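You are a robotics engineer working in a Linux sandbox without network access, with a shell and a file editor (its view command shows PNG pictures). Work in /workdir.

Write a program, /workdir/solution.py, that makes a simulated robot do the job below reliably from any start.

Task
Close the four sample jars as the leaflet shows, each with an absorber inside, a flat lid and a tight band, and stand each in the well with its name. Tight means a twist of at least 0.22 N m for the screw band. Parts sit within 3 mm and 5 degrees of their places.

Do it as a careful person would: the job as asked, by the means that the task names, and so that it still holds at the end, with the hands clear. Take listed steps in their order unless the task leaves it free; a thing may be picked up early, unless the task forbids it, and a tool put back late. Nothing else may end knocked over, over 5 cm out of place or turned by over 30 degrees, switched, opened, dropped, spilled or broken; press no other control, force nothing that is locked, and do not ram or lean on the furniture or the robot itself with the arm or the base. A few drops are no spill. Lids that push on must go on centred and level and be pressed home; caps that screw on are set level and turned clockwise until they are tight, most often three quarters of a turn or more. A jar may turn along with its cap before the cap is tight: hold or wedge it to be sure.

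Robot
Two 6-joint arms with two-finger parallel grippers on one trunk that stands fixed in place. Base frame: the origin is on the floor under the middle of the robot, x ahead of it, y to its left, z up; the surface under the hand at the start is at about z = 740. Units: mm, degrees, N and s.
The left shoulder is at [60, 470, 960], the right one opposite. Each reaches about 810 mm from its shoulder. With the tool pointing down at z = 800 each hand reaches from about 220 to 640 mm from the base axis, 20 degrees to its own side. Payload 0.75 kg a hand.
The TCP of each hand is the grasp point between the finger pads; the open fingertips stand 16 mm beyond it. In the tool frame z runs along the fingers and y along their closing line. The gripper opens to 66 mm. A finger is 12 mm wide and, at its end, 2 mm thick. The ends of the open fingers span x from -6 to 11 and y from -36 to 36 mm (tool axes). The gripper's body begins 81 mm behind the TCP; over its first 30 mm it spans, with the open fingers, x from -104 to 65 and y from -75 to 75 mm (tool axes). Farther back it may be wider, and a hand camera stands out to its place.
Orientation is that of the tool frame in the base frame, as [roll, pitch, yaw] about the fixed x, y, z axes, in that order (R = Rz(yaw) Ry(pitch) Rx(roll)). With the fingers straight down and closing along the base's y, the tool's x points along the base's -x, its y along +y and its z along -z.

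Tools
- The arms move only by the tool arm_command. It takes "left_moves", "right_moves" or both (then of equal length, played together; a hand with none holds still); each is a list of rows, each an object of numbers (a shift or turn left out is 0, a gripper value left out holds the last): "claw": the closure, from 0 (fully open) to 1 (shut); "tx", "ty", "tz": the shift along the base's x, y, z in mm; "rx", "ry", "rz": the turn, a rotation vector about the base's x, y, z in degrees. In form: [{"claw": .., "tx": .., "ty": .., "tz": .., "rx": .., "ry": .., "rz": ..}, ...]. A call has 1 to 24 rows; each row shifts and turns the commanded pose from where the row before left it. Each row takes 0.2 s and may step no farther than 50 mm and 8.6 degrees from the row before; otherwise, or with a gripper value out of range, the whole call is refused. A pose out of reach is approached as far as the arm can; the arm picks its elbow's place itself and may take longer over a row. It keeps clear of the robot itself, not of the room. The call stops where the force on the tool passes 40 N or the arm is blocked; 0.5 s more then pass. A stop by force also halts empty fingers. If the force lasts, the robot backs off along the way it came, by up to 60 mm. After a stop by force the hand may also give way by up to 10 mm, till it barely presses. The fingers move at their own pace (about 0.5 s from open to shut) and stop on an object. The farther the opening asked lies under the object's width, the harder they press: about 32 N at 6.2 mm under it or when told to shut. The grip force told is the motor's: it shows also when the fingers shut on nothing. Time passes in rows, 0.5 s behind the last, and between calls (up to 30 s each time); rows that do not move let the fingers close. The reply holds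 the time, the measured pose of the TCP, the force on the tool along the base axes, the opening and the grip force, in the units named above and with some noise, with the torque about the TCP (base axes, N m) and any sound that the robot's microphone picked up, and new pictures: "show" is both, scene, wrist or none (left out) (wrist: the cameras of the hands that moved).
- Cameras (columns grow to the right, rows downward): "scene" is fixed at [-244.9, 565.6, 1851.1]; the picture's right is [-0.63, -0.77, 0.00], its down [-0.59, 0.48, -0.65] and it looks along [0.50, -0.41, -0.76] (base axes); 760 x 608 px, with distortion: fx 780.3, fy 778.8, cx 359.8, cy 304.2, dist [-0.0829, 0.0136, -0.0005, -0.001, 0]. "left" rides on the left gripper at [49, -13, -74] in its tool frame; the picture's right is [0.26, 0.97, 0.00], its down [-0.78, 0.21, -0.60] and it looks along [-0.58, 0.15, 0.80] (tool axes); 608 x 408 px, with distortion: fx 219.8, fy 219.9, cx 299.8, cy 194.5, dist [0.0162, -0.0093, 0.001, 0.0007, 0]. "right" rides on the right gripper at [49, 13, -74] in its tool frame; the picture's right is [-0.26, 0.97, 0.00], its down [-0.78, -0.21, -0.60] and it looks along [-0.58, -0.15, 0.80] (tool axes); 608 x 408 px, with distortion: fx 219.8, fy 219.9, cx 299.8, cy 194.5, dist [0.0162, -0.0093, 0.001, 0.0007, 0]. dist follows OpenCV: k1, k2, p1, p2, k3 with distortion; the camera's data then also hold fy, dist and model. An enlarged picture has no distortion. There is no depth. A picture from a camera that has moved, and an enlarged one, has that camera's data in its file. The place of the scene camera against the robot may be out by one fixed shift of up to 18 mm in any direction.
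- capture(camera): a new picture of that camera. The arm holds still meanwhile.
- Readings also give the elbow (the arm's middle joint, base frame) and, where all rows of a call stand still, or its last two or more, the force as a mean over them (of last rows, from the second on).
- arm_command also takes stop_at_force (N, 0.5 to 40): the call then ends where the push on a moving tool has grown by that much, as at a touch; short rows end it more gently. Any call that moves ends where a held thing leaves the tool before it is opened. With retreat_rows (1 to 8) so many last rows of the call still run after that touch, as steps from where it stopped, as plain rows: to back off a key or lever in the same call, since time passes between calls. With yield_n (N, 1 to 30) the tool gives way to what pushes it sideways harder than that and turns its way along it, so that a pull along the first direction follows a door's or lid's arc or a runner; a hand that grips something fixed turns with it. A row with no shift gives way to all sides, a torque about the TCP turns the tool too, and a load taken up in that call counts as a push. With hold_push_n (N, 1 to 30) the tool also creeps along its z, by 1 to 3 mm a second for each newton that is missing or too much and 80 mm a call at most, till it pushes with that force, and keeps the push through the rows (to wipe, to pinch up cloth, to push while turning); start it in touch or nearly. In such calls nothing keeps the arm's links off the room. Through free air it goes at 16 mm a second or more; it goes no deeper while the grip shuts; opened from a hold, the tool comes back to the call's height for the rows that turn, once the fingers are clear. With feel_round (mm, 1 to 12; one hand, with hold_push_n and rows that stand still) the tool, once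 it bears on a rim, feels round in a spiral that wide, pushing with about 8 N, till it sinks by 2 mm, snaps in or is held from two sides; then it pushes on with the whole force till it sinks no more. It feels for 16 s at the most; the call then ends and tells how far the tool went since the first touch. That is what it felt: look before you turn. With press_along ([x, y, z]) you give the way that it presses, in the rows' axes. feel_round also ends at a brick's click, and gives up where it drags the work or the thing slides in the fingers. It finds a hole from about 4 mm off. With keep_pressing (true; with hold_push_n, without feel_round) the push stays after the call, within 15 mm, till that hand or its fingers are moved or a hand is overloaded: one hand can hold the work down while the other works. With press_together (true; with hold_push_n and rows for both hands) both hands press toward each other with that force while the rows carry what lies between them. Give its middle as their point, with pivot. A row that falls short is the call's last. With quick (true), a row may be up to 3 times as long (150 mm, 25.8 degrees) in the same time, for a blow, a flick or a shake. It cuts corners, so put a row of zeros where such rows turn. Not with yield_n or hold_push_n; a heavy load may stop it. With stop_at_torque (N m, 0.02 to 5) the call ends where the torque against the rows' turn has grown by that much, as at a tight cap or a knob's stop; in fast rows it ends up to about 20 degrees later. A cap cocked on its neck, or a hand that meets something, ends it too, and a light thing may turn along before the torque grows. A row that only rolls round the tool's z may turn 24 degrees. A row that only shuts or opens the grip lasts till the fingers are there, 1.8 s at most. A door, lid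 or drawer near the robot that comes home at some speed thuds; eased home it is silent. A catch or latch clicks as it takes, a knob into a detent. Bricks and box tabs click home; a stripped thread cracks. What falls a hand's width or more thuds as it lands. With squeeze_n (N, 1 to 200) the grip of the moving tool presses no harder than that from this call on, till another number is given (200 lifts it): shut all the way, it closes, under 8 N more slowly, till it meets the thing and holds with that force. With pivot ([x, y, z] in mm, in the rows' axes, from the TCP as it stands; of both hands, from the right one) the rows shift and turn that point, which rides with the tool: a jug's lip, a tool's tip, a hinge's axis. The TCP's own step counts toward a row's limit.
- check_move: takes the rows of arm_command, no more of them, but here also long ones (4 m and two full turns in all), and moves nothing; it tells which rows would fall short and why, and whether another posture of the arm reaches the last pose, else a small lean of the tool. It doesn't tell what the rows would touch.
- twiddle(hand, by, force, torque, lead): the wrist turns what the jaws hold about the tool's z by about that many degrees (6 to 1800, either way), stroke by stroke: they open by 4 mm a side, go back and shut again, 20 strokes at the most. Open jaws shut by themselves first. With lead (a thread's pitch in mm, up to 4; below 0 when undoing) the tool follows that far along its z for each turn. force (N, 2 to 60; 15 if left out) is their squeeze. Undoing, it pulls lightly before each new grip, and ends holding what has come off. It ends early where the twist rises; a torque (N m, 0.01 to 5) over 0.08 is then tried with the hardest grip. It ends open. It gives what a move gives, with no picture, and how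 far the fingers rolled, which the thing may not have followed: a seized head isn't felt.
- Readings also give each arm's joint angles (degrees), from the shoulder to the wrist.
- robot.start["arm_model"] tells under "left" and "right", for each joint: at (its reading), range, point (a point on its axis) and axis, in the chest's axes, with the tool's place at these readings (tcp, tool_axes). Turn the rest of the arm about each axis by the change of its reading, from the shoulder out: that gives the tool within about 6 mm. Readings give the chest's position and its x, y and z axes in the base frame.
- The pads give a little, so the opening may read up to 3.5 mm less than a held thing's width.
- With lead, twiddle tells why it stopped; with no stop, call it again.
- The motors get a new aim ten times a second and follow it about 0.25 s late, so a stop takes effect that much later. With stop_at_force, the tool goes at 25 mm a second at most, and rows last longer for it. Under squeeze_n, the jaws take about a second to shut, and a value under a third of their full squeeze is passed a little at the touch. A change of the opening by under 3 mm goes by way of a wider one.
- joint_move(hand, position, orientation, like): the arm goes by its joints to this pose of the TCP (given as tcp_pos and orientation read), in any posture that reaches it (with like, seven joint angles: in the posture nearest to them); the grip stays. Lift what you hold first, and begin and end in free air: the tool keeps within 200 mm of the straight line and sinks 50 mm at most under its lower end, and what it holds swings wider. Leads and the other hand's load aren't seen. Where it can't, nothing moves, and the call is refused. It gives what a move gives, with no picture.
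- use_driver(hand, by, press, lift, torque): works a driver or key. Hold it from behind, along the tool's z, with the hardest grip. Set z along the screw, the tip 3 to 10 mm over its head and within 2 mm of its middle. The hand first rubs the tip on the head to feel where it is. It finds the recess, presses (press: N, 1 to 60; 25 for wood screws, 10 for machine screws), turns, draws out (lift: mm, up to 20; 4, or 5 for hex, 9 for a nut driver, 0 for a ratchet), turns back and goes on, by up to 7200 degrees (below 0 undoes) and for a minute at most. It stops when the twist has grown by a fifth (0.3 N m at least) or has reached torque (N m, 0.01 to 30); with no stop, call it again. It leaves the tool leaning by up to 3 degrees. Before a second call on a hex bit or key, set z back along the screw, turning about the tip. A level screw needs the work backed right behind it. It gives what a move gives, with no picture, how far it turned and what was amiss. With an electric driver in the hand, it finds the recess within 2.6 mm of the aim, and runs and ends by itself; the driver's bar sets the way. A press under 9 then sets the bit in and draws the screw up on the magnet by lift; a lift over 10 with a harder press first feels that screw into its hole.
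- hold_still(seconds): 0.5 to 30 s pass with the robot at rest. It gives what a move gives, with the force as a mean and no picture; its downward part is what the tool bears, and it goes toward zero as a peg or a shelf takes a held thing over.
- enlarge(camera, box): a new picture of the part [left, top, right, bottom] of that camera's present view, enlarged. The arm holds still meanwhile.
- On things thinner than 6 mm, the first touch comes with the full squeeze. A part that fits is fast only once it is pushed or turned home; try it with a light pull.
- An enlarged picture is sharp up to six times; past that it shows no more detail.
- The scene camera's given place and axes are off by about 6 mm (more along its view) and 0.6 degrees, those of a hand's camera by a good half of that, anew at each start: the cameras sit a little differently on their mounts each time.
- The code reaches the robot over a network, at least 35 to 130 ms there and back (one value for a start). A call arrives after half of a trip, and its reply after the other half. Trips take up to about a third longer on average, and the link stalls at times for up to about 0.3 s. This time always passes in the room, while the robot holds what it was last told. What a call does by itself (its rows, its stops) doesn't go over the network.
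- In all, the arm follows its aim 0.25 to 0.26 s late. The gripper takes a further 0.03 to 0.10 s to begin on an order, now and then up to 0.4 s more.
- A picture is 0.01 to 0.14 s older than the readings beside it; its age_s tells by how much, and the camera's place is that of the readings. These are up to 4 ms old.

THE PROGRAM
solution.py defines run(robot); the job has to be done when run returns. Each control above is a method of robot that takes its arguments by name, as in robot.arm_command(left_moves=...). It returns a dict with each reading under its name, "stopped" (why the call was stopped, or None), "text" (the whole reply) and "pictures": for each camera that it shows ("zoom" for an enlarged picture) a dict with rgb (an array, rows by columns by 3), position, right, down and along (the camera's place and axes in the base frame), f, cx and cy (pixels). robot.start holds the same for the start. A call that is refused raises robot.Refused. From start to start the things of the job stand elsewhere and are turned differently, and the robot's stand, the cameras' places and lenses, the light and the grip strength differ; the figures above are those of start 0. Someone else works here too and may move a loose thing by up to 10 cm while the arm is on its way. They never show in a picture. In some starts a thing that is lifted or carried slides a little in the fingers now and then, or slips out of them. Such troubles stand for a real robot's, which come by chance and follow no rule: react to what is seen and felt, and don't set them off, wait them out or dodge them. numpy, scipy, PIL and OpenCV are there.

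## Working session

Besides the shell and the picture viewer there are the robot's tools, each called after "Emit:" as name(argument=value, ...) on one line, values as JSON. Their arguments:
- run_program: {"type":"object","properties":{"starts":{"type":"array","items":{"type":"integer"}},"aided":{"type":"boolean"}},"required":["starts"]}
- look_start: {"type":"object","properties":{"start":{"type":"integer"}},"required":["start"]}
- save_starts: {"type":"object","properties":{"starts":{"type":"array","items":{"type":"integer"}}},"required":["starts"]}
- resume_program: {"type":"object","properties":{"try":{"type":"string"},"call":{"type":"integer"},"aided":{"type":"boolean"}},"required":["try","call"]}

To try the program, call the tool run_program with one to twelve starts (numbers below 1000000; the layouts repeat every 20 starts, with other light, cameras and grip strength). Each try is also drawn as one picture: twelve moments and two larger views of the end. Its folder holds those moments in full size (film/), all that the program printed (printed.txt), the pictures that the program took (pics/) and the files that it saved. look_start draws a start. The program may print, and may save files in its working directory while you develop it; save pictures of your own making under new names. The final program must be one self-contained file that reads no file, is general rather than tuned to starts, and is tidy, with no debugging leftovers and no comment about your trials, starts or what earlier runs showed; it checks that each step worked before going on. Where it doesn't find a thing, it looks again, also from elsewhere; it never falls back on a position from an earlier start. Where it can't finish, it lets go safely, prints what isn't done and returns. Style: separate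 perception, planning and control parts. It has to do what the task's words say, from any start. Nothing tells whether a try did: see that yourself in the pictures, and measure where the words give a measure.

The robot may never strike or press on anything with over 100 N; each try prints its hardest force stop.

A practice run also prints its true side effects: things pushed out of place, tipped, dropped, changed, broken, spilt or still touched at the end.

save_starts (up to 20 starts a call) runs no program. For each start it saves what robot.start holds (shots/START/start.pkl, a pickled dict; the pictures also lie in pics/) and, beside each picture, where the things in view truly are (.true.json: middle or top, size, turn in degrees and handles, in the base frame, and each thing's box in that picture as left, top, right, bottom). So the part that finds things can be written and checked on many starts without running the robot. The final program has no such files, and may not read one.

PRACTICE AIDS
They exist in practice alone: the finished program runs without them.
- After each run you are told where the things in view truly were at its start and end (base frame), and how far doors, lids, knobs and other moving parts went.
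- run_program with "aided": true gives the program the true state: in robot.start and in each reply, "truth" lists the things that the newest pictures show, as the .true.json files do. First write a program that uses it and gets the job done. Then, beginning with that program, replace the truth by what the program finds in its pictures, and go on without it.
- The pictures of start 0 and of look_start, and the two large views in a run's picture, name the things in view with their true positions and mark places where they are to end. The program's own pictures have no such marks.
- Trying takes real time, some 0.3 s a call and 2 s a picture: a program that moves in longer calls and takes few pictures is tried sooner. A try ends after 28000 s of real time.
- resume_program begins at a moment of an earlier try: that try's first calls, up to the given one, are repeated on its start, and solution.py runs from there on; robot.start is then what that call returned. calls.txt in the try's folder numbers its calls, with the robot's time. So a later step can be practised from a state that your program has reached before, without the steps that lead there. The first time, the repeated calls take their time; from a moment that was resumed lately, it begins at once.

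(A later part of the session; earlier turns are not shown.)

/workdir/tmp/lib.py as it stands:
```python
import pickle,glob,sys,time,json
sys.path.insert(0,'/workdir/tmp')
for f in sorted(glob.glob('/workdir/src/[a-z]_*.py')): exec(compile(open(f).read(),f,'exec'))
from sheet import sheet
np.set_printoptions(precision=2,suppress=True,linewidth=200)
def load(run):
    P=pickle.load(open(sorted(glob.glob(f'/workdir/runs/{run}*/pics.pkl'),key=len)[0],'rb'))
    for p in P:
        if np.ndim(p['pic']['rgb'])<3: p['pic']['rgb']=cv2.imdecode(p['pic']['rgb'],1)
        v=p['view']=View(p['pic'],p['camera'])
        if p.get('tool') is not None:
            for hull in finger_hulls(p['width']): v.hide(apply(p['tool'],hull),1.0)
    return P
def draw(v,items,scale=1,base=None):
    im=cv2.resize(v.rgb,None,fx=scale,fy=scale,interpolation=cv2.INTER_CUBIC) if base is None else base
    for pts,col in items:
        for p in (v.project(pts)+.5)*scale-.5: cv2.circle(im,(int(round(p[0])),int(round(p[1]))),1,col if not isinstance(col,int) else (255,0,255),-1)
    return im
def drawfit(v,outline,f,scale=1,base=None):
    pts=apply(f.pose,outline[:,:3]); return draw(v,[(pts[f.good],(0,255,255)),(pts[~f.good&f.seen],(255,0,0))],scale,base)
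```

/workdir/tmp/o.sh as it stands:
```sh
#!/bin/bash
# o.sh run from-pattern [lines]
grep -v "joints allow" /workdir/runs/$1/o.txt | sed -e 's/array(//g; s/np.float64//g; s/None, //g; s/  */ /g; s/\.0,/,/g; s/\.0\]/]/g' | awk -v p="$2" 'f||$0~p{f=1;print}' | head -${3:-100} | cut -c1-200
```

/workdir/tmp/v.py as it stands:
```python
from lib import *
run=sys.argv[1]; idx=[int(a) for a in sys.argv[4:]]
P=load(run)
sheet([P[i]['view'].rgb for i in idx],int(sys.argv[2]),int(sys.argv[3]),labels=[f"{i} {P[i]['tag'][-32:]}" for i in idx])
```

```bash
cd /workdir; cat src/d_planning.py; cat src/b_ztable.py
```

```text
# ======================================================================== planning

GAZE = (300.0, 100.0)  # the middle of what a hand's camera sees clear of the fingers
OPEN = 66.0
TRANSIT_Z = 838.0  # above everything that stands on the table, bar the leaflet

# How each kind is held: the opening before, the squeeze, the height on the thing that meets which depth of
# the tool and within how much, the openings that show a good hold, and the leans against its axis to choose from.
Grip = namedtuple("Grip", "opening squeeze height depth tall widths leans")
GRIPS = {"jar": Grip(OPEN, 200, 2.7, 9.0, 2.0, (51.0, 58.5), range(-32, 33, 8)),
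         "sachet": Grip(40.0, 10, 1.0, 11.0, 1.2, (20.0, 29.0), range(20, 36, 5)),
         "lid": Grip(OPEN, 10, -1.0, 13.3, 0.6, (47.0, 54.0), range(-8, 41, 6)),
         "band": Grip(OPEN, 25, -4.0, 12.0, 1.0, (55.0, 60.5), range(-8, 41, 6))}
# A sachet is let go on a slant, so that it falls flat; this is its pose about the point that is aimed.
SLANT = pose(R=rot([0, 35, 0])) @ pose([0, 0, 8])


def hand_points(opening):
    """Points on the outside of the fingers and of the gripper's body, in the tool frame."""
    sections = [(16, -4, 10.5, 2.5), (8, -5.5, 12, 6), (-5, -9.5, 14, 11), (-20, -14, 17, 18), (-40, -20, 23, 45)]
    fingers = [[x, side * (opening / 2 + y), z] for z, front, back, thickness in sections
               for x in np.linspace(front, back, 3) for y in np.linspace(0, thickness, 3) for side in (-1, 1)]
    return np.array(fingers + [[x, y, -81] for x in np.linspace(-104, 65, 7) for y in np.linspace(-75, 75, 7)])


OPEN_HAND = hand_points(OPEN)


def well(holder, name):
    return apply(holder, [*WELLS[name], 0])


def holder_corners(holder, margin=0.0):
    return apply(holder, [[x * (HOLDER_SIZE[0] / 2 + margin), y * (HOLDER_SIZE[1] / 2 + margin), 0]
                          for x in (-1, 1) for y in (-1, 1)])


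class Relief:
    """The height of whatever stands on each spot of the table."""

    def __init__(self, table, holder, things):
        self.table, self.heights = table, table.heights.copy()
        solids = [(thing.hull(), thing.top) for thing in things]
        for corners, top in solids + ([] if holder is None else [(holder_corners(holder), HOLDER_Z)]):
            under = table.hull(corners)
            self.heights[under] = np.maximum(self.heights[under], top)
        self.close, self.wide = (cv2.dilate(self.heights, table.disc(margin)) for margin in (2.1, 8.1))

    def room(self, points, heights=None):
        """How far the lowest of these points is above what lies under or beside it."""
        return (points[:, 2] - (self.wide if heights is None else heights)[self.table.cells(points)]).min()

    def crowding(self, points):
        """A cost for coming near things; infinite for running into them."""
        room = self.room(points, self.close)
        return np.inf if room < -2 else max(0, 2 - room) + min(max(0, -self.room(points)), 10) / 6


def strain(body, T):
    """How awkward the arm's posture is at T; infinite where it should not go."""
    if body.chain.span(T) > 596:
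        return np.inf
    q = body.joints(T)
    room = np.minimum(q - body.chain.limits[:, 0], body.chain.limits[:, 1] - q)
    if q[4] < 14 or room.min() < 6 or abs(q[3]) > 100:
        return np.inf
    return (max(0, 55 - q[2]) / 15) ** 2 + (max(0, 40 - q[4]) / 20) ** 2 + (q[3] / 90) ** 2 + (q[5] / 150) ** 2


def cheapest(options):
    """The first of least cost among (cost, choice) pairs."""
    return min(options, key=lambda option: option[0], default=(np.inf, None))


def bearing(body, point):
    return azimuth(point - body.chain.shoulder)


def drawn_in(body, T, span=592.0):
    """T, moved toward the shoulder if its wrist would be farther from it than span."""
    wrist = apply(T, body.chain.wrist_in_tool) - body.chain.shoulder
    excess = norm(wrist[:2]) - math.sqrt(max(span ** 2 - wrist[2] ** 2, 300.0 ** 2))
    return shifted(T, -max(excess, 0) * np.r_[unit(wrist[:2]), 0])


def plan_route(body, relief, start, goal, solid):
    """Poses over start and goal, and any between, that take the tool's solid points clear of all."""
    def raised(T, floor):
        lift = floor - apply(T, solid)[:, 2].min()
        return drawn_in(body, shifted(T, lift * UP)) if lift > 0 else T

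    def shortfall(route):
        joints = [body.joints(T) for T in route]
        points = np.vstack([apply(body.tool(a + f * (b - a)), solid) for a, b in zip(joints, joints[1:])
                            for f in np.linspace(0.1, 0.9, 7)])
        return max(0, TRANSIT_Z - 6 - points[:, 2].min(), 8 - relief.room(points))

    options = []
    for floor in TRANSIT_Z + np.array([0, 20, 45]):
        first, last = raised(start, floor), raised(goal, floor)
        hub = raised(drawn_in(body, body.tool((body.joints(first) + body.joints(last)) / 2), 460.0), floor + 20)
        for route in ([first, last], [first, hub, last]):
            options.append((shortfall(route), route))
            if options[-1][0] == 0:
                return route
    return cheapest(options)[1]


def gazing(body, target, R, distance, pixel=GAZE):
    """The tool pose with axes R whose camera sees target at that pixel and distance."""
    ray = unit(np.r_[(pixel - body.lens.centre) / body.lens.focal, 1])
    return pose(target - R @ apply(body.mount, ray * distance), R)


def plan_view(body, relief, target, distance, lean, heading):
    """A tool pose for a clear look at target, as near this lean and heading as the arm likes."""
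    options = []
    for turn in range(-90, 91, 30):
        for more in range(-24, 41, 8):
            T = gazing(body, target, tool_axes(heading + turn, lean + more), distance)
            sight = target + np.outer([45, 60, 75, 90], unit(apply(T, body.mount[:3, 3]) - target))
            if relief.room(apply(T, OPEN_HAND)) > 10:
                options.append(((more / 10) ** 2 + (turn / 70) ** 2 + 4 * (relief.room(sight) < 0) + strain(body, T), T))
    return cheapest(options)


def calibration_views(body, holder, count):
    """Views of the holder with the joints set as differently as may be."""
    found = []
    for distance in (230, 300):
        for turn in (-70, -35, 0, 35, 70):
            for lean in (-10, 10, 30, 50):
                for side in (-25, 0, 25):
                    R = rot_z(bearing(body, holder)) @ rot([side, 0, 0]) @ tool_axes(0, lean) @ rot_z(turn)
                    T = gazing(body, holder, R, distance)
                    points = apply(T, OPEN_HAND)
                    if points[:, 2].min() > 870 and points[:, 0].max() < holder[0] + 160 and strain(body, T) < 2.5:
                        found.append((body.joints(T) * [2, 1, 1, 0.7, 1, 0.5], T))
    chosen = [min(found, key=lambda f: strain(body, f[1]))]
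    while len(chosen) < count:
        chosen.append(max(found, key=lambda f: min(norm(f[0] - c[0]) for c in chosen)))
    route = [chosen.pop(0)]
    while chosen:
        route.append(chosen.pop(int(np.argmin([norm(c[0] - route[-1][0]) for c in chosen]))))
    return [T for _, T in route]


def grasp_pose(thing, heading, lean):
    grip, R = GRIPS[thing.kind], thing.pose[:3, :3] @ tool_axes(heading, lean)
    return pose(apply(thing.pose, [0, 0, grip.height]) - R @ [PAD_X, 0, grip.depth], R)


def hover_height(thing):
    """How far a grasp must be drawn back for the fingertips to be well clear of the thing."""
    return 18.0 + thing.above - GRIPS[thing.kind].height


def carried_frame(held):
    """The frame, in the tool's, that is to be level over the goal when a held thing is let go."""
    return held.pose @ inv(SLANT) if held.kind == "sachet" else held.pose


def levelled(T, held, goal):
    """The tool pose near T that has the held thing level at goal."""
    frame = carried_frame(held)
    R = rot_between((T @ frame)[:3, 2], UP) @ T[:3, :3]
    return pose(goal - R @ frame[:3, 3], R)


def plan_release(body, relief, held, goal):
    """The best tool pose in which to let a held thing go at goal."""
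    hand, options = hand_points(GRIPS[held.kind].opening), []
    for spin in range(0, 360, 15):
        T = pose(goal, rot_z(spin)) @ inv(carried_frame(held))
        cost = strain(body, T) if body.chain.span(shifted(T, 25 * UP)) < 596 else np.inf
        if np.isfinite(cost):
            options.append((cost + relief.crowding(apply(T, hand)), T))
    return cheapest(options)


def plan_grasp(body, relief, thing, goal):
    """The best grasp of a thing from which it can be let go at goal."""
    grip, hand, options = GRIPS[thing.kind], hand_points(GRIPS[thing.kind].opening), []
    back, sideways = hover_height(thing) * thing.axis, 0.3 if thing.tilt > 14 else 0.05
    for lean in grip.leans:
        held = thing.at(inv(grasp_pose(thing, 180, lean)) @ thing.pose)
        later = plan_release(body, relief, held, goal)[0] + (0 if thing.kind == "sachet" else (lean / 30) ** 2)
        for heading in ([180] if thing.kind == "sachet" else range(0, 360, 15)) if np.isfinite(later) else []:
            T = grasp_pose(thing, heading, lean)
            points = apply(T, hand)
            cost = relief.crowding(np.vstack([points, points + back / 2, points + back]))
            if np.isfinite(cost) and body.chain.span(shifted(T, back)) < 596:
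                options.append((later + cost + strain(body, T) + (T[2, 1] / sideways) ** 2, T))
    return cheapest(options)


def corridor(table, holder, place, margin):
    """The cells that the holder sweeps on its way to place."""
    return table.hull(np.vstack([holder_corners(holder, margin), holder_corners(place, margin)]))


def in_the_way(table, holder, place, things):
    """The things that the holder would meet, or that would be hard to grasp beside it afterwards."""
    swept = corridor(table, holder, place, 0.0) | corridor(table, shifted(holder, 0.3 * (place - holder)[:3, 3]), place, 16.0)
    return [thing for thing in things if thing.kind != "sachet" and swept[table.cells(thing.hull())].any()]


def reach_cost(bodies, holder):
    """How hard it is for the left hand to stand upright over each well, and the right to lean over it."""
    left, right = (max(norm((well(holder, name) - bodies[hand].chain.shoulder)[:2]) for name in WELLS) for hand in HANDS)
    return np.inf if left > 582 or right > 715 else (max(0, left - 550) / 14) ** 2 + (max(0, right - 675) / 18) ** 2


def plan_working_place(bodies, table, holder, things):
    """Where the holder should stand for both hands to reach its wells."""
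    options = [(reach_cost(bodies, holder), holder)]
    for x in range(340, 451, 10):
        for y in range(20, 131, 10):
            place = pose((x, y, holder[2, 3]), holder[:3, :3])
            cost = reach_cost(bodies, place) + 1 + norm((place - holder)[:2, 3]) / 100 + (max(0, 385 - x) / 20) ** 2
            if cost < cheapest(options)[0]:
                cost += 0.03 * (corridor(table, holder, place, 7.0) & table.boards).sum()
                options.append((cost + 0.4 * len(in_the_way(table, holder, place, things)), place))
    return cheapest(options)[1]


def plan_drag(body, relief, holder, shift):
    """A grasp of the wood between two wells by which to draw the holder along."""
    hand, options = hand_points(52.0), []
    for pair in (("tomato", "spinach"), ("pumpkin", "beet"), ("tomato", "pumpkin"), ("spinach", "beet")):
        a, b = (well(holder, name) for name in pair)
        middle = (a + b) / 2 - 2 * UP
        askew = angle_between(middle - holder[:3, 3], shift)
        for heading in azimuth(a - b) + np.array([-90, 90]):
            for lean in range(0, 31, 10):
                R = tool_axes(heading, lean)
                T = pose(middle - R @ [PAD_X, 0, 9], R)
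                cost = sum(strain(body, shifted(T, way)) for way in (30 * UP, shift)) / 2
                cost += sum(relief.crowding(apply(shifted(T, f * shift), hand)) for f in (0, 0.5, 1))
                options.append((cost + (askew / 60) ** 2 + (lean / 30) ** 2, T))
    return cheapest(options)


def plan_push(body, relief, holder, home):
    """Where to set both open fingertips against a side of the holder, and how to move them, to bring it nearer home."""
    way, options = (home - holder)[:3, 3] * [1, 1, 0], []
    for axis in (0, 1):
        inward = holder[:3, axis] * np.sign(holder[:3, axis] @ way)
        along = rot_z(np.clip(angle_about(UP, inward, way), -18, 18)) @ inward
        shift = along * min(along @ way, 80.0)
        touch = holder[:3, 3] - along * (HOLDER_SIZE[axis] / 2 + 4.5) / (along @ inward) - 9 * UP
        for lean in range(0, 31, 5):
            R = tool_axes(azimuth(inward), lean)
            T = pose(touch - 10 * inward - R @ [0, 0, TIP_Z], R)
            end = shifted(T, 10 * inward + shift)
            cost = strain(body, T) + strain(body, end) + relief.crowding(apply(T, OPEN_HAND)) + ((lean - 12) / 12) ** 2
            options.append((cost + norm(way - shift) / 5, (T, end)))
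    return cheapest(options)


def plan_parking(body, relief, thing, barred=None):
    """A free, flat spot in easy reach, as the point where the thing's origin will be."""
    table, options = relief.table, []
    highest = cv2.dilate(relief.heights, np.ones((51, 51)))
    allowed = True if barred is None else cv2.dilate(barred.astype(np.uint8), np.ones((45, 45))) == 0
    for surface, z in ((table.wood, TABLE_Z), (table.boards, BOARD_Z)):
        flat = cv2.blur(surface.astype(np.float32), (39, 39)) > 0.97
        free = flat & (highest <= z + 0.1) & allowed
        for x, y in table.xy[::8, ::8][free[::8, ::8]]:
            reach = norm((x, y) - body.chain.shoulder[:2])
            if 300 < reach < 540:
                spot = np.array([x, y, z + thing.below])
                options.append((thing.apart(spot) / 200 + ((reach - 450) / 80) ** 2, spot))
    return cheapest(options)


class Table:
    """The table from above, pieced together from pictures: its wood, its boards and the leaflet."""

    CELL, CORNER = 2.0, np.array([100.0, -700.0])

    def __init__(self):
        self.xy = self.CORNER + self.CELL * np.moveaxis(np.indices((420, 740)), 0, -1)
        self.colours = np.zeros(self.xy.shape[:2] + (3,), np.float32)
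        self.steepness = np.zeros(self.xy.shape[:2])
        self.wood = self.boards = np.zeros(self.xy.shape[:2], bool)
        self.heights = np.where(self.xy[..., 0] < 205, PLATFORM_Z, TABLE_Z).astype(np.float32)

    def cells(self, points):
        index = np.rint((np.asarray(points)[..., :2] - self.CORNER) / self.CELL).astype(int)
        return tuple(np.moveaxis(np.clip(index, 0, np.array(self.heights.shape) - 1), -1, 0))

    def hull(self, points):
        """The cells under the convex hull of some points."""
        mask = np.zeros(self.heights.shape, np.uint8)
        return cv2.fillConvexPoly(mask, cv2.convexHull(np.stack(self.cells(points)[::-1], -1).astype(np.int32)), 1) > 0

    def disc(self, radius):
        return disc(radius, self.CELL)

    def add(self, view):
        points = np.dstack([self.xy, np.full(self.heights.shape, BOARD_Z)])
        pixels, sight = view.project(points), view.camera[:3, 3] - points
        steepness = sight[..., 2] / np.linalg.norm(sight, axis=2) * view.shows(pixels) * (view.local(points)[..., 2] > 10)
        better = steepness > 0.9 * self.steepness
        self.colours[better], self.steepness[better] = view.sample(view.log, pixels)[better], steepness[better]

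    def read(self, holder):
        """Tell wood, boards and leaflet apart. The leaflet leans back behind the holder's first place."""
        seen, tint, light = self.steepness > 0.5, chroma(self.colours), self.colours.mean(2)
        warmth, middle = tint.sum(2), seen & (np.abs(self.xy - (480, 50)) < (200, 640)).all(2)
        wood_warmth = np.percentile(warmth[middle], 65)
        self.wood = seen & (np.abs(warmth - wood_warmth) < 0.25) & like(self.colours, WOOD_TINT, 0.3)
        white = seen & (warmth < wood_warmth - 0.28) & like(self.colours, WHITE_TINT, 0.3)
        white &= light > np.median(light[middle & self.wood]) - 0.3
        count, patches = cv2.connectedComponents(cv2.morphologyEx(white.astype(np.uint8), cv2.MORPH_OPEN, self.disc(9)))
        self.boards = np.zeros_like(white)
        for patch in (self.xy[patches == label] for label in range(1, count)):
            x, y = patch.mean(0) - holder[:2, 3]
            if len(patch) * self.CELL ** 2 > 20000 and -190 < x < 130 and abs(y) < 480:
                self.boards |= self.hull(cv2.boxPoints(cv2.minAreaRect(patch.astype(np.float32))))
        beside = cv2.dilate(self.boards.astype(np.uint8), self.disc(12)) > 0
        ahead, aside = np.moveaxis(self.xy - holder[:2, 3], -1, 0)
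        paper = white & ~beside & (ahead > 105) & (np.abs(aside) < 330)
        paper = cv2.morphologyEx(paper.astype(np.uint8), cv2.MORPH_OPEN, self.disc(4))
        behind = np.maximum.accumulate(cv2.dilate(paper, self.disc(14)), 0).cumsum(0) * self.CELL
        self.heights = np.maximum.reduce([np.where(self.xy[..., 0] < 205, PLATFORM_Z, TABLE_Z), self.boards * BOARD_Z,
                                          np.minimum(TABLE_Z + 1.8 * behind, 1010)]).astype(np.float32)
```

```bash
cd /workdir; python tmp/rel.py 032; for s in 100 101 102 103 104 106 107 108; do echo == $s; grep '!!' runs/032_start$s/o.txt | cut -c1-160; tail -1 runs/032_start$s/o.txt; done
```

```text
100 b?X l(-0.8,-0.6,33) l(0.0,0.0,33) b?X l(-1.9,1.2,33)X Ll(-2.9,-2.8,31)X Ll(0.7,-2.1,34)X Ll(2.1,-3.6,31)X Ll(-0.7,-2.1,33)X Ll(-1.4,-2.8,31)X Ll(0.7,-2.1,32) b?X b? b?X b? b(0.0,0.0,9)
101 l(0.8,0.6,35) l(-1.8,1.3,34)X Ll(-0.7,-2.1,33) l(2.2,0.4,34)X Ll(-1.0,3.5,35)X Ll(-0.3,4.2,35)X Ll(-2.4,3.4,33)X Ll(0.4,3.6,31) l(0.9,0.5,33) b(-0.8,-0.6,11) b(0.9,-1.8,10)X Lb(-0.7,0.7,11)X Lb(-2.8,-0.0,10) b(0.8,0.6,8) b?
102 l(-1.3,0.5,32) l(0.8,0.6,32) l(2.2,0.0,32)X l(0.5,-0.9,35) b(-1.4,0.4,10)X Lb(0.7,-0.7,10) b? b(1.4,-0.2,15) Ll(-2.1,2.4,34) b(0.9,-1.8,13)X Lb(1.7,-1.0,11)X Lb(-1.4,-0.4,2)
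103 b?X l(-0.8,-0.5,33) l(0.4,-0.9,34) l(-0.6,0.8,33) l(-0.5,0.9,32) b(-0.3,-1.4,7) b? b(0.0,0.0,9) b(1.3,-0.4,11)X Lb(1.0,1.7,11)X Lb(3.6,0.1,11)X Lb(3.3,1.5,12)X Lb(2.2,-0.2,12)
104 b?X l(-4.0,-1.1,32)X Ll(-0.8,-3.5,31)X Ll(-1.5,-4.2,32) l(0.3,-2.2,35)X Ll(-1.7,2.7,33) l(-0.5,0.9,33) Ll(0.7,-2.1,30)X Ll(0.7,0.7,33) b(-2.6,-1.5,9) b(0.0,0.0,11) b(0.0,0.0,9)X Lb(-0.3,1.4,12)X Lb(0.0,0.0,11)
106 b?X l(0.8,0.5,32) l(0.0,0.0,33) l(-1.4,0.2,31) l(-0.9,-0.5,31) b? b(-0.4,0.9,9)X Lb(-0.8,0.6,11)X Lb(0.6,0.8,2) b(-0.6,0.8,11) b(0.0,0.0,8)
107 b?X l(2.2,0.1,33) l(-2.2,0.1,33) l(-0.8,-0.6,31) l(-1.4,0.4,34) b(0.9,0.5,13)X Lb(0.0,0.0,11) b? b(2.2,0.3,16)X Lb(-2.2,0.5,12)X Lb(0.1,-1.4,12)X Lb(4.4,-1.0,12)X Lb(0.8,-0.6,12)X Lb(2.0,0.9,9)X Lb(0.0,0.0,10) b(0.4,1.4,13)
108 b?X l(0.9,0.5,34) l(-0.4,0.9,33) l(-0.8,-0.6,33) l(-0.5,0.9,33) b(0.9,0.5,10) b(1.3,-0.5,10) b(1.4,-0.2,9) b?X b?X b?
right lid 30 mean [-0.28  0.12 32.97  0.8 ] sd [1.34 0.78 1.08]
right band 22 mean [ 0.29 -0.14 10.5   0.64] sd [1.05 0.84 2.23]
left lid 17 mean [-0.59 -0.42 32.47  0.41] sd [1.29 2.93 1.46]
left band 20 mean [ 0.62  0.15 10.2   0.4 ] sd [1.81 0.84 2.86]
== 100
!! Setback: the band does not sit level on the beet jar.
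!! Setback: no band is to be found.
!! Setback: the left arm stopped: stopped in row 5 (left hand): the held thing left the tool; the commanded pose is now the measured one.
!! Setback: no band sits level on the pumpkin jar.
!! Setback: the band on the spinach jar is not tight.
!! Setback: the holder is not where it was.
!! Setback: the holder is not where it was.
!! Setback: the holder is not where it was.
!! Setback: the holder is not where it was.
!! Not done: the tomato jar has no band; the holder is not back in its place.
end real 2473 cpu 158 calls 1467 pics 272
== 101
!! All four jars are closed and stand in their wells.
end real 1771 cpu 67 calls 1113 pics 197
== 102
!! Setback: the fingers missed the band.
!! Setback: the holder is not where it was.
!! Setback: the holder is not where it was.
!! Setback: the holder is not where it was.
!! Setback: the holder is not where it was.
!! Not done: the holder is not back in its place.
end real 1835 cpu 83 calls 1103 pics 202
== 103
!! Setback: the jar is no longer where it was.
!! Setback: the band on the beet jar is not tight.
!! Setback: the band on the spinach jar is not tight.
!! Setback: the band on the pumpkin jar is not tight.
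!! All four jars are closed and stand in their wells.
end real 2236 cpu 76 calls 1319 pics 213
== 104
!! Setback: the jar is not in the fingers as it should be.
!! Setback: no jar is to be found.
!! Not done: the pumpkin jar is not in its well.
end real 1872 cpu 117 calls 1116 pics 218
== 106
!! Setback: the jar is no longer where it was.
!! Setback: the holder is not where it was.
!! Setback: the holder is not where it was.
!! Setback: the holder is not where it was.
!! Setback: the holder is not where it was.
!! Not done: the holder is not back in its place.
end real 1673 cpu 75 calls 1052 pics 193
== 107
!! Setback: the left arm stopped: stopped in row 2 (left hand): the held thing left the tool; the commanded pose is now the measured one.
!! Setback: the band does not sit level on the tomato jar.
!! All four jars are closed and stand in their wells.
end real 1804 cpu 82 calls 1145 pics 214
== 108
!! Setback: the holder is not where it was.
!! Setback: the holder is not where it was.
!! Setback: the holder is not where it was.
!! Setback: the holder is not where it was.
!! Not done: the holder is not back in its place.
end real 1762 cpu 73 calls 1087 pics 198
```

```bash
cd /workdir; tmp/o.sh 032_start100 "===== add_lid" 190 | grep -v "^pic" | cut -c1-190 | sed -n 40,150p
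```

```text
===== add_band ['beet'] call 505 real 781 cpu 48
 holder None TRUE ([370, 80, 753], 96, 0)
 seated ('lid', [409.9, 138.7, 801.7]), 'tilt', 0.3, 'q', 0.76) TRUE ([411, 36, 807], -59, 0)
 near ('band', [ 371. , -139.6, 768.2]), 'tilt', 0.1, 'q', 0.97) TRUE ([363, -142, 762], -48, 0)
 grip 66.0 -> 65.5 at [ 377.3 -141.18 798.35] lean 39 F [-6.4 -2.8 3.2] q [ 32. 46. 80. 35. 81. -129.]
 refit ('band', [ 369.9, -139.7, 768.4]), 'tilt', 0.3, 'q', 0.92) moved [-1.2 -0.1 0.2] TRUE ([363, -142, 762], -48, 0)
 trim [0.57 0.22 0.92] F [ 8.7 4.8 -0.1]
 grip 0.0 -> 57.5 at [ 374.32 -142.22 775.67] lean 39 F [ 5.1 1.8 -0.2] q [ 32. 48. 81. 35. 78. -130.]
 refit ('band', [410.6, 139.3, 841.4]), 'tilt', 0.1, 'q', 0.94) moved [ 0.1 0.2 -0.9] TRUE ([404, 136, 834], -138, 0)
 held ('band', [410.6, 139.3, 841.4]), 'tilt', 0.1, 'q', 0.94) in tool [0.97 0.04 9.69] w 57.5
 holder None TRUE ([370, 80, 753], 96, 0)
 trim [ 0.26 0.07 -0.39] F [ 7.6 10.8 -0.7]
 RELEASE right band [410.2, 138.78, 824.54] tilt 0.2 TRUE ([404, 136, 818], -138, 1) ([411, 36, 807], -59, 0) [-7, 100, 11]
 grip 66.0 -> 65.9 at [407.26 134.36 832.6 ] lean 39 F [ 2.7 2. -1.4] q [60. 57. 50. -0. 37. 5.]
 holder None TRUE ([370, 80, 753], 96, 0)
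 seated ('jar', 'beet', [405.2, 131.7, 784.7]), 'tilt', 0, 'q', 0.65) TRUE ([400, 130, 779], 146, 0)
 near ('lid', [ 551.2, -145.3, 765.4]), 'tilt', 0.1, 'q', 0.97) TRUE ([543, -148, 766], -89, 0)
 refit ('lid', [ 551. , -144.2, 768. ]), 'tilt', 0.1, 'q', 0.96) moved [-0.2 1.1 2.6] TRUE ([543, -148, 766], -89, 0)
 trim [-0.3 -0.26 -0.68] F [-8. -2.8 1.4]
 grip 0.0 -> 50.8 at [ 550.68 -147.75 780.43] lean 34 F [-6.6 -2.2 1.1] q [ 25. 47. 79. 42. 40. -75.]
 refit ('lid', [404.7, 131.4, 831.1]), 'tilt', 0.3, 'q', 0.94) moved [-0.2 -0. -0. ] TRUE ([399, 129, 828], -104, 0)
 held ('lid', [404.7, 131.4, 831.1]), 'tilt', 0.3, 'q', 0.94) in tool [ 4.18 0.18 12.15] w 50.8
 holder None TRUE ([370, 80, 753], 96, 0)
 trim [0.32 0.79 0.04] F [0.4 0. 2.6]
 RELEASE right lid [405.49, 132.37, 814.18] tilt 1.3 TRUE ([400, 129, 812], -103, 1) ([402, 130, 779], 142, 0) [-2, -1, 33]
 grip 59.8 -> 60.1 at [402.86 128.28 824.38] lean 34 F [0.6 1.2 1.4] q [61. 58. 47. -3. 43. 6.]
 holder None TRUE ([370, 80, 753], 96, 0)
 seated ('lid', [400.9, 131. , 811.1]), 'tilt', 7.6, 'q', 0.94) TRUE ([395, 129, 809], -102, 8)
 holder ([375.8, 81. , 767.4]), 96.8, 131, (0.86)) TRUE ([370, 80, 753], 96, 0)
 seated ('lid', [401.1, 129.9, 810.9]), 'tilt', 7.6, 'q', 0.93) TRUE ([395, 129, 809], -102, 8)
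 grip 66.0 -> 65.8 at [410.65 130.26 842.52] lean 9 F [ 2.3 -2. 0.3] q [42. 38. 75. 7. 74. 37.]
 refit ('lid', [400.6, 131.2, 811.2]), 'tilt', 7.9, 'q', 0.97) moved [-0.5 1.3 0.3] TRUE ([395, 129, 809], -102, 8)
 trim [-0.67 0.03 -0.19] F [ 9.8 -7.1 2. ]
 grip 0.0 -> 50.9 at [404.87 131.42 821.5 ] lean 10 F [ 0. -0.8 -0.1] q [42. 40. 77. 7. 71. 37.]
 refit ('lid', [400.9, 132.7, 821.2]), 'tilt', 7.9, 'q', 0.95) moved [-0.2 0.3 0.5] TRUE ([395, 130, 819], -102, 7)
 held ('lid', [400.9, 132.7, 821.2]), 'tilt', 7.9, 'q', 0.95) in tool [ 2.73 0.26 10.33] w 50.9
 holder ([375.7, 81.6, 766.9]), 96.7, 111, (0.85)) TRUE ([370, 80, 753], 96, 0)
 trim [ 0.14 0.2 -0.32] F [ 3.9 -1.2 -2. ]
 RELEASE left lid [405.28, 130.74, 814.54] tilt 0.6 TRUE ([399, 128, 812], -102, 9) ([403, 128, 781], 146, 5) [-4, 0, 31]
 grip 59.9 -> 60.1 at [407.65 128.24 825.03] lean 2 F [ 5.8 -5.1 -1.1] q [44. 36. 83. 1. 62. 41.]
 holder ([375.9, 81.1, 767.3]), 96.8, 145, (0.81)) TRUE ([370, 80, 753], 96, 0)
 seated ('lid', [401.1, 130.3, 811. ]), 'tilt', 9.4, 'q', 0.93) TRUE ([394, 129, 809], -105, 10)
 grip 66.0 -> 66.0 at [410.98 130.67 842.87] lean 11 F [ 1.7 -0.6 0.4] q [41. 39. 73. 8. 76. 37.]
 refit ('lid', [400.5, 131.6, 811.1]), 'tilt', 10, 'q', 0.98) moved [-0.7 1.3 0.2] TRUE ([394, 129, 809], -105, 10)
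 trim [ 0.34 0.16 -1.11] F [ 8.4 -6.2 2.8]
 grip 0.0 -> 50.9 at [406.1 131.75 821.07] lean 11 F [0.7 1.6 0. ] q [42. 40. 76. 8. 72. 36.]
 refit ('lid', [399.8, 132.8, 820.6]), 'tilt', 10.4, 'q', 0.94) moved [-0.3 0.3 0.3] TRUE ([394, 130, 819], -105, 10)
 held ('lid', [399.8, 132.8, 820.6]), 'tilt', 10.4, 'q', 0.94) in tool [ 4.02 0.25 10.57] w 50.9
 holder ([375.6, 81.6, 766.9]), 96.7, 109, (0.82)) TRUE ([370, 80, 753], 96, 0)
 trim [0.15 0.24 0.09] F [ 12.7 -12.1 2.9]
 RELEASE left lid [405.33, 130.82, 814.9] tilt 0.6 TRUE ([400, 128, 813], -105, 1) ([401, 130, 779], 146, 0) [-1, -2, 34]
 grip 60.1 -> 60.0 at [409.51 130.87 825.54] lean 1 F [ 6.3 -5. -0.3] q [44. 35. 83. 1. 61. 41.]
 holder ([375.7, 81.2, 767.4]), 96.8, 149, (0.83)) TRUE ([370, 80, 753], 96, 0)
 seated ('lid', [403.3, 126.8, 811.1]), 'tilt', 9.8, 'q', 0.92) TRUE ([397, 125, 809], -112, 9)
 grip 66.0 -> 65.9 at [405.9 128.32 843.67] lean 7 F [ 3.4 -1.8 0.7] q [ 42. 34. 83. 8. 64. -84.]
 refit ('lid', [401.2, 126.6, 811.6]), 'tilt', 10.1, 'q', 0.99) moved [-2. -0.2 0.5] TRUE ([397, 125, 809], -112, 9)
 trim [-0.44 -0.03 0.53] F [ 7.1 -6.3 2.6]
 grip 0.0 -> 51.1 at [399.98 125.5 822.28] lean 8 F [ 6.7 -5.9 -0.2] q [ 43. 35. 85. 8. 60. -83.]
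 refit ('lid', [399.7, 127. , 822.3]), 'tilt', 9, 'q', 0.9) moved [-0.7 0.7 1.8] TRUE ([395, 125, 820], -113, 8)
 held ('lid', [399.7, 127. , 822.3]), 'tilt', 9, 'q', 0.9) in tool [ 2.95 -0.96 8.63] w 51.2
 holder ([374.4, 81.2, 767.5]), 96.8, 115, (0.79)) TRUE ([370, 80, 753], 96, 0)
 trim [-0.46 0.5 -0.08] F [ 2. -2.4 1.5]
 RELEASE left lid [404.03, 130.92, 815.07] tilt 0.3 TRUE ([400, 129, 813], -112, 18) ([401, 133, 782], 146, 7) [-1, -4, 31]
 grip 60.6 -> 60.3 at [403.99 127.5 823.34] lean 5 F [ 1.6 -2.4 2.4] q [ 46. 39. 78. -0. 69. -76.]
 holder ([375.3, 81.9, 767.5]), 97.1, 150, (0.81)) TRUE ([369, 80, 753], 96, 0)
 seated ('lid', [403.7, 126.3, 810.9]), 'tilt', 10, 'q', 0.93) TRUE ([397, 125, 809], -116, 10)
 grip 66.0 -> 66.1 at [405.95 127.08 841.9 ] lean 7 F [ 3.1 -2.7 0.6] q [ 43. 32. 86. 7. 60. -68.]
 refit ('lid', [401.8, 126. , 811.4]), 'tilt', 10.8, 'q', 0.98) moved [-1.9 -0.3 0.5] TRUE ([397, 125, 809], -116, 10)
 trim [ 0.31 -0.67 -0.47] F [ 0.7 -1.9 -0.2]
 grip 0.0 -> 51.1 at [401.64 124.28 823.71] lean 8 F [ 0.8 -1.5 -0.6] q [ 43. 34. 87. 8. 57. -69.]
 refit ('lid', [401.1, 127.7, 820.9]), 'tilt', 11.8, 'q', 0.96) moved [-0.8 0.6 0.8] TRUE ([396, 126, 818], -115, 11)
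 held ('lid', [401.1, 127.7, 820.9]), 'tilt', 11.8, 'q', 0.96) in tool [ 3.65 -0.97 11.13] w 51.2
 holder ([374.4, 81.5, 767.5]), 97, 110, (0.81)) TRUE ([369, 80, 753], 96, 0)
 trim [-0.11 -0.05 -0.79] F [ 9.9 -9.6 4.7]
 RELEASE left lid [403.87, 131.04, 814.43] tilt 0.5 TRUE ([399, 130, 812], -114, 12) ([401, 131, 779], 148, 0) [-2, -1, 33]
 grip 59.7 -> 59.7 at [403.36 126.38 825.1 ] lean 4 F [ 5.8 -7.5 1.2] q [ 47. 37. 81. -4. 65. -58.]
!! Setback: the band does not sit level on the beet jar.
 grip 59.7 -> 59.7 at [402.45 125.63 859.3 ] lean 4 F [-0.1 1.6 -9. ] q [ 47. 34. 80. -4. 69. -58.]
 holder None TRUE ([369, 80, 753], 96, 0)
 seated ('lid', [400.4, 130.9, 811.8]), 'tilt', 7.8, 'q', 0.95) TRUE ([394, 128, 809], -110, 8)
 holder ([375.3, 81.8, 767.3]), 97.1, 162, (0.84)) TRUE ([369, 80, 753], 96, 0)
 seated ('lid', [400.9, 129.4, 810.9]), 'tilt', 8.3, 'q', 0.93) TRUE ([394, 128, 809], -110, 8)
 grip 66.0 -> 65.9 at [410.58 131.13 841.43] lean 10 F [ 2.7 -2. 0.9] q [41. 38. 77. 9. 72. 50.]
 refit ('lid', [400.4, 130.8, 811.4]), 'tilt', 8.8, 'q', 0.96) moved [-0.5 1.4 0.5] TRUE ([394, 128, 809], -110, 8)
 trim [-0.9 0.3 0.76] F [-11.8 10.5 -2.8]
 grip 0.0 -> 51.2 at [405.38 132.8 823.92] lean 10 F [-9.4 6.8 0.4] q [41. 38. 79. 9. 69. 50.]
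 refit ('lid', [399.3, 132.7, 821.3]), 'tilt', 8.7, 'q', 0.96) moved [-0.1 0.6 0.5] TRUE ([394, 130, 819], -110, 8)
 held ('lid', [399.3, 132.7, 821.3]), 'tilt', 8.7, 'q', 0.96) in tool [ 3.15 0.59 12.77] w 51.2
 holder ([375.3, 82.2, 766.7]), 97.1, 88, (0.83)) TRUE ([369, 80, 753], 96, 0)
```

```bash
cd /workdir; cat tmp/t3.py; cat tmp/sheet.py; grep -n "^pic" runs/032_start101/o.txt | sed -n 85,150p | cut -c1-100
```

```text
from lib import *
def hide_thing(view, thing, margin):
    if thing.kind != "band":
        return view.hide(thing.hull() if thing.kind=='jar' else apply(thing.pose,np.vstack([circle_outline((0,0,0),26.2,ANY,36)[:,:3],circle_outline((0,0,-4.6),23,ANY,36)[:,:3]])), margin)
    section = np.array([[BAND_HOLE, 0, 0], [BAND_HOLE, 0, -3], [29.3, 0, 0], [29.3, 0, -14], [27, 0, -14]])
    for turn in range(0, 360, 12):
        view.hide(apply(thing.pose, np.vstack([section @ rot_z(turn + more).T for more in (0, 12)])), margin)
def tr(p,kind,pos):
    c=[k for k in p['truth'] if k['name'].endswith(kind)]
    return np.array(min(c,key=lambda k:norm(np.array(k['centre'])-pos))['centre'])
ims=[];labs=[];R=[]
for run in ('028','029_start5','029_start1','029_start12'):
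    P=load(run); last=None
    for i,p in enumerate(P):
        if 'look_in' in p['tag']: last=p
        if p['tag'].endswith('check_hold') and p['held'][0] in('lid','band') and 'drop_on' in p['tag']:
            v=p['view']; kind=p['held'][0]; under={'lid':'jar','band':'lid'}[kind]
            held=find_held(v,p['tool'],Thing(kind,p['held'][1])); held=held.at(p['tool']@held.pose)
            names=[k for k in p['truth'] if k['name'].endswith(' jar')]
            J=min(names,key=lambda k:norm(np.array(k['centre'][:2])-held.position[:2])); name=J['name'].split()[0]
            ex=find_seated(last['view'],under,last['target'],name)
            if ex is None: continue
            hide_thing(v,held,0.8)
            t=fit_thing(v,ex,2.0,(3,3,2),0.2)
            true=(tr(p,kind,held.position)-tr(p,under,ex.position-[0,0,3]))[:2]
            b=azimuth(held.position-[60,-470,0]); Rz=rot_z(-b)[:2,:2]
            e1=Rz@((held.position-ex.position)[:2]-true); e2=Rz@((held.position-t.position)[:2]-true)
            print(run,i,kind,'lean %.0f'%angle_between(p['tool'][:3,2],-UP),'examine',e1,'same',e2,'dz %.1f'%(t.position[2]-ex.position[2]),'q %.2f'%t.quality); R.append(np.r_[e1,e2,kind=='lid'])
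            ims.append(draw(v,[(apply(t.pose,thing_outline(t,v)[:,:3]),(255,0,255))]))
R=np.array(R)
for k in (1,0): print(R[R[:,4]==k].mean(0),R[R[:,4]==k].std(0))
sheet(ims[:12],4,470)
import sys,glob
from PIL import Image, ImageDraw
def sheet(ims,cols=2,w=760,out='/workdir/tmp/a.png',labels=None):
    ims=[Image.open(i).convert('RGB') if isinstance(i,str) else (i if isinstance(i,Image.Image) else Image.fromarray(i)) for i in ims]
    ims=[i.resize((w,int(i.height*w/i.width)),Image.LANCZOS) if i.width!=w else i for i in ims]
    H=max(i.height for i in ims); rows=(len(ims)+cols-1)//cols
    W=Image.new('RGB',(w*cols,H*rows)); D=ImageDraw.Draw(W)
    for k,i in enumerate(ims):
        W.paste(i,(w*(k%cols),H*(k//cols)))
        if labels: D.text((w*(k%cols)+3,H*(k//cols)+2),str(labels[k]),fill=(255,255,0))
    W.save(out)
if __name__=='__main__':
    sheet(sys.argv[3:],int(sys.argv[1]),int(sys.argv[2]),labels=[f.split('/')[-1] for f in sys.argv[3:]])
317:pic 84 t=686 call=404 add_lid/cover/lay_on
322:pic 85 t=705 call=417 add_lid/cover/examine/look_in
323:pic 86 t=705 call=418 add_lid/cover/examine
326:pic 87 t=714 call=421 add_lid/cover/examine/look_in
327:pic 88 t=714 call=422 add_lid/cover/examine
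331:pic 89 t=719 call=426 add_lid/cover/lay_on/pick
335:pic 90 t=734 call=435 add_lid/cover/lay_on/check_hold
338:pic 91 t=734 call=436 add_lid/cover/lay_on
343:pic 92 t=751 call=449 add_lid/cover/examine/look_in
344:pic 93 t=751 call=450 add_lid/cover/examine
348:pic 94 t=758 call=453 add_lid/cover/examine/look_in
349:pic 95 t=758 call=454 add_lid/cover/examine
352:pic 96 t=762 call=456 add_lid/cover/choose/inspect
355:pic 97 t=768 call=460 add_lid/cover/lay_on/pick
359:pic 98 t=783 call=470 add_lid/cover/lay_on/bring_over/check_hold
362:pic 99 t=783 call=471 add_lid/cover/lay_on
367:pic 100 t=804 call=486 add_lid/cover/examine/look_in
368:pic 101 t=804 call=487 add_lid/cover/examine
371:pic 102 t=813 call=490 add_lid/cover/examine/look_in
372:pic 103 t=813 call=491 add_lid/cover/examine
376:pic 104 t=817 call=495 add_lid/cover/lay_on/pick
380:pic 105 t=832 call=503 add_lid/cover/lay_on/check_hold
383:pic 106 t=832 call=504 add_lid/cover/lay_on
388:pic 107 t=856 call=519 add_lid/cover/examine/look_in
389:pic 108 t=856 call=520 add_lid/cover/examine
393:pic 109 t=862 call=524 add_lid/cover/lay_on/pick
397:pic 110 t=880 call=534 add_lid/cover/lay_on/check_hold
400:pic 111 t=880 call=535 add_lid/cover/lay_on
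405:pic 112 t=898 call=547 add_lid/cover/examine/look_in
406:pic 113 t=898 call=548 add_lid/cover/examine
410:pic 114 t=904 call=552 add_lid/cover/lay_on/pick
414:pic 115 t=915 call=559 add_lid/cover/lay_on/check_hold
417:pic 116 t=915 call=560 add_lid/cover/lay_on
422:pic 117 t=932 call=573 add_lid/cover/examine/look_in
423:pic 118 t=932 call=574 add_lid/cover/examine
427:pic 119 t=939 call=578 add_lid/cover/lay_on/pick
431:pic 120 t=950 call=585 add_lid/cover/lay_on/check_hold
434:pic 121 t=950 call=586 add_lid/cover/lay_on
439:pic 122 t=970 call=598 add_lid/cover/examine/look_in
440:pic 123 t=970 call=599 add_lid/cover/examine
444:pic 124 t=979 call=602 add_lid/cover/examine/look_in
445:pic 125 t=979 call=603 add_lid/cover/examine
448:pic 126 t=983 call=605 add_lid/cover/choose/inspect
451:pic 127 t=989 call=609 add_lid/cover/lay_on/pick
455:pic 128 t=1004 call=618 add_lid/cover/lay_on/bring_over/check_hold
458:pic 129 t=1004 call=619 add_lid/cover/lay_on
463:pic 130 t=1020 call=629 add_lid/cover/examine/look_in
464:pic 131 t=1020 call=630 add_lid/cover/examine
468:pic 132 t=1022 call=632 look_at_holder
471:pic 133 t=1024 call=634 add_band/cover/examine/look_in
472:pic 134 t=1024 call=635 add_band/cover/examine
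475:pic 135 t=1032 call=638 add_band/cover/choose/inspect
478:pic 136 t=1042 call=644 add_band/cover/lay_on/pick
482:pic 137 t=1062 call=654 add_band/cover/lay_on/bring_over/check_hold
485:pic 138 t=1062 call=655 add_band/cover/lay_on
490:pic 139 t=1073 call=663 add_band/cover/examine/look_in
491:pic 140 t=1073 call=664 add_band/cover/examine
495:pic 141 t=1076 call=666 add_band/cover/examine/look_in
496:pic 142 t=1076 call=667 add_band/cover/examine
499:pic 143 t=1082 call=669 add_band/cover/choose/inspect
501:pic 144 t=1089 call=673 add_band/cover/lay_on/pick
505:pic 145 t=1106 call=683 add_band/cover/lay_on/bring_over/check_hold
508:pic 146 t=1106 call=684 add_band/cover/lay_on
513:pic 147 t=1134 call=699 add_band/cover/examine/look_in
514:pic 148 t=1134 call=700 add_band/cover/examine
517:pic 149 t=1144 call=703 add_band/cover/examine/look_in
```

```bash
cd /workdir/tmp; python v.py 032_start101 3 620 94 95 98 99 100 105 134 137 138
```

```text
(no output)
```

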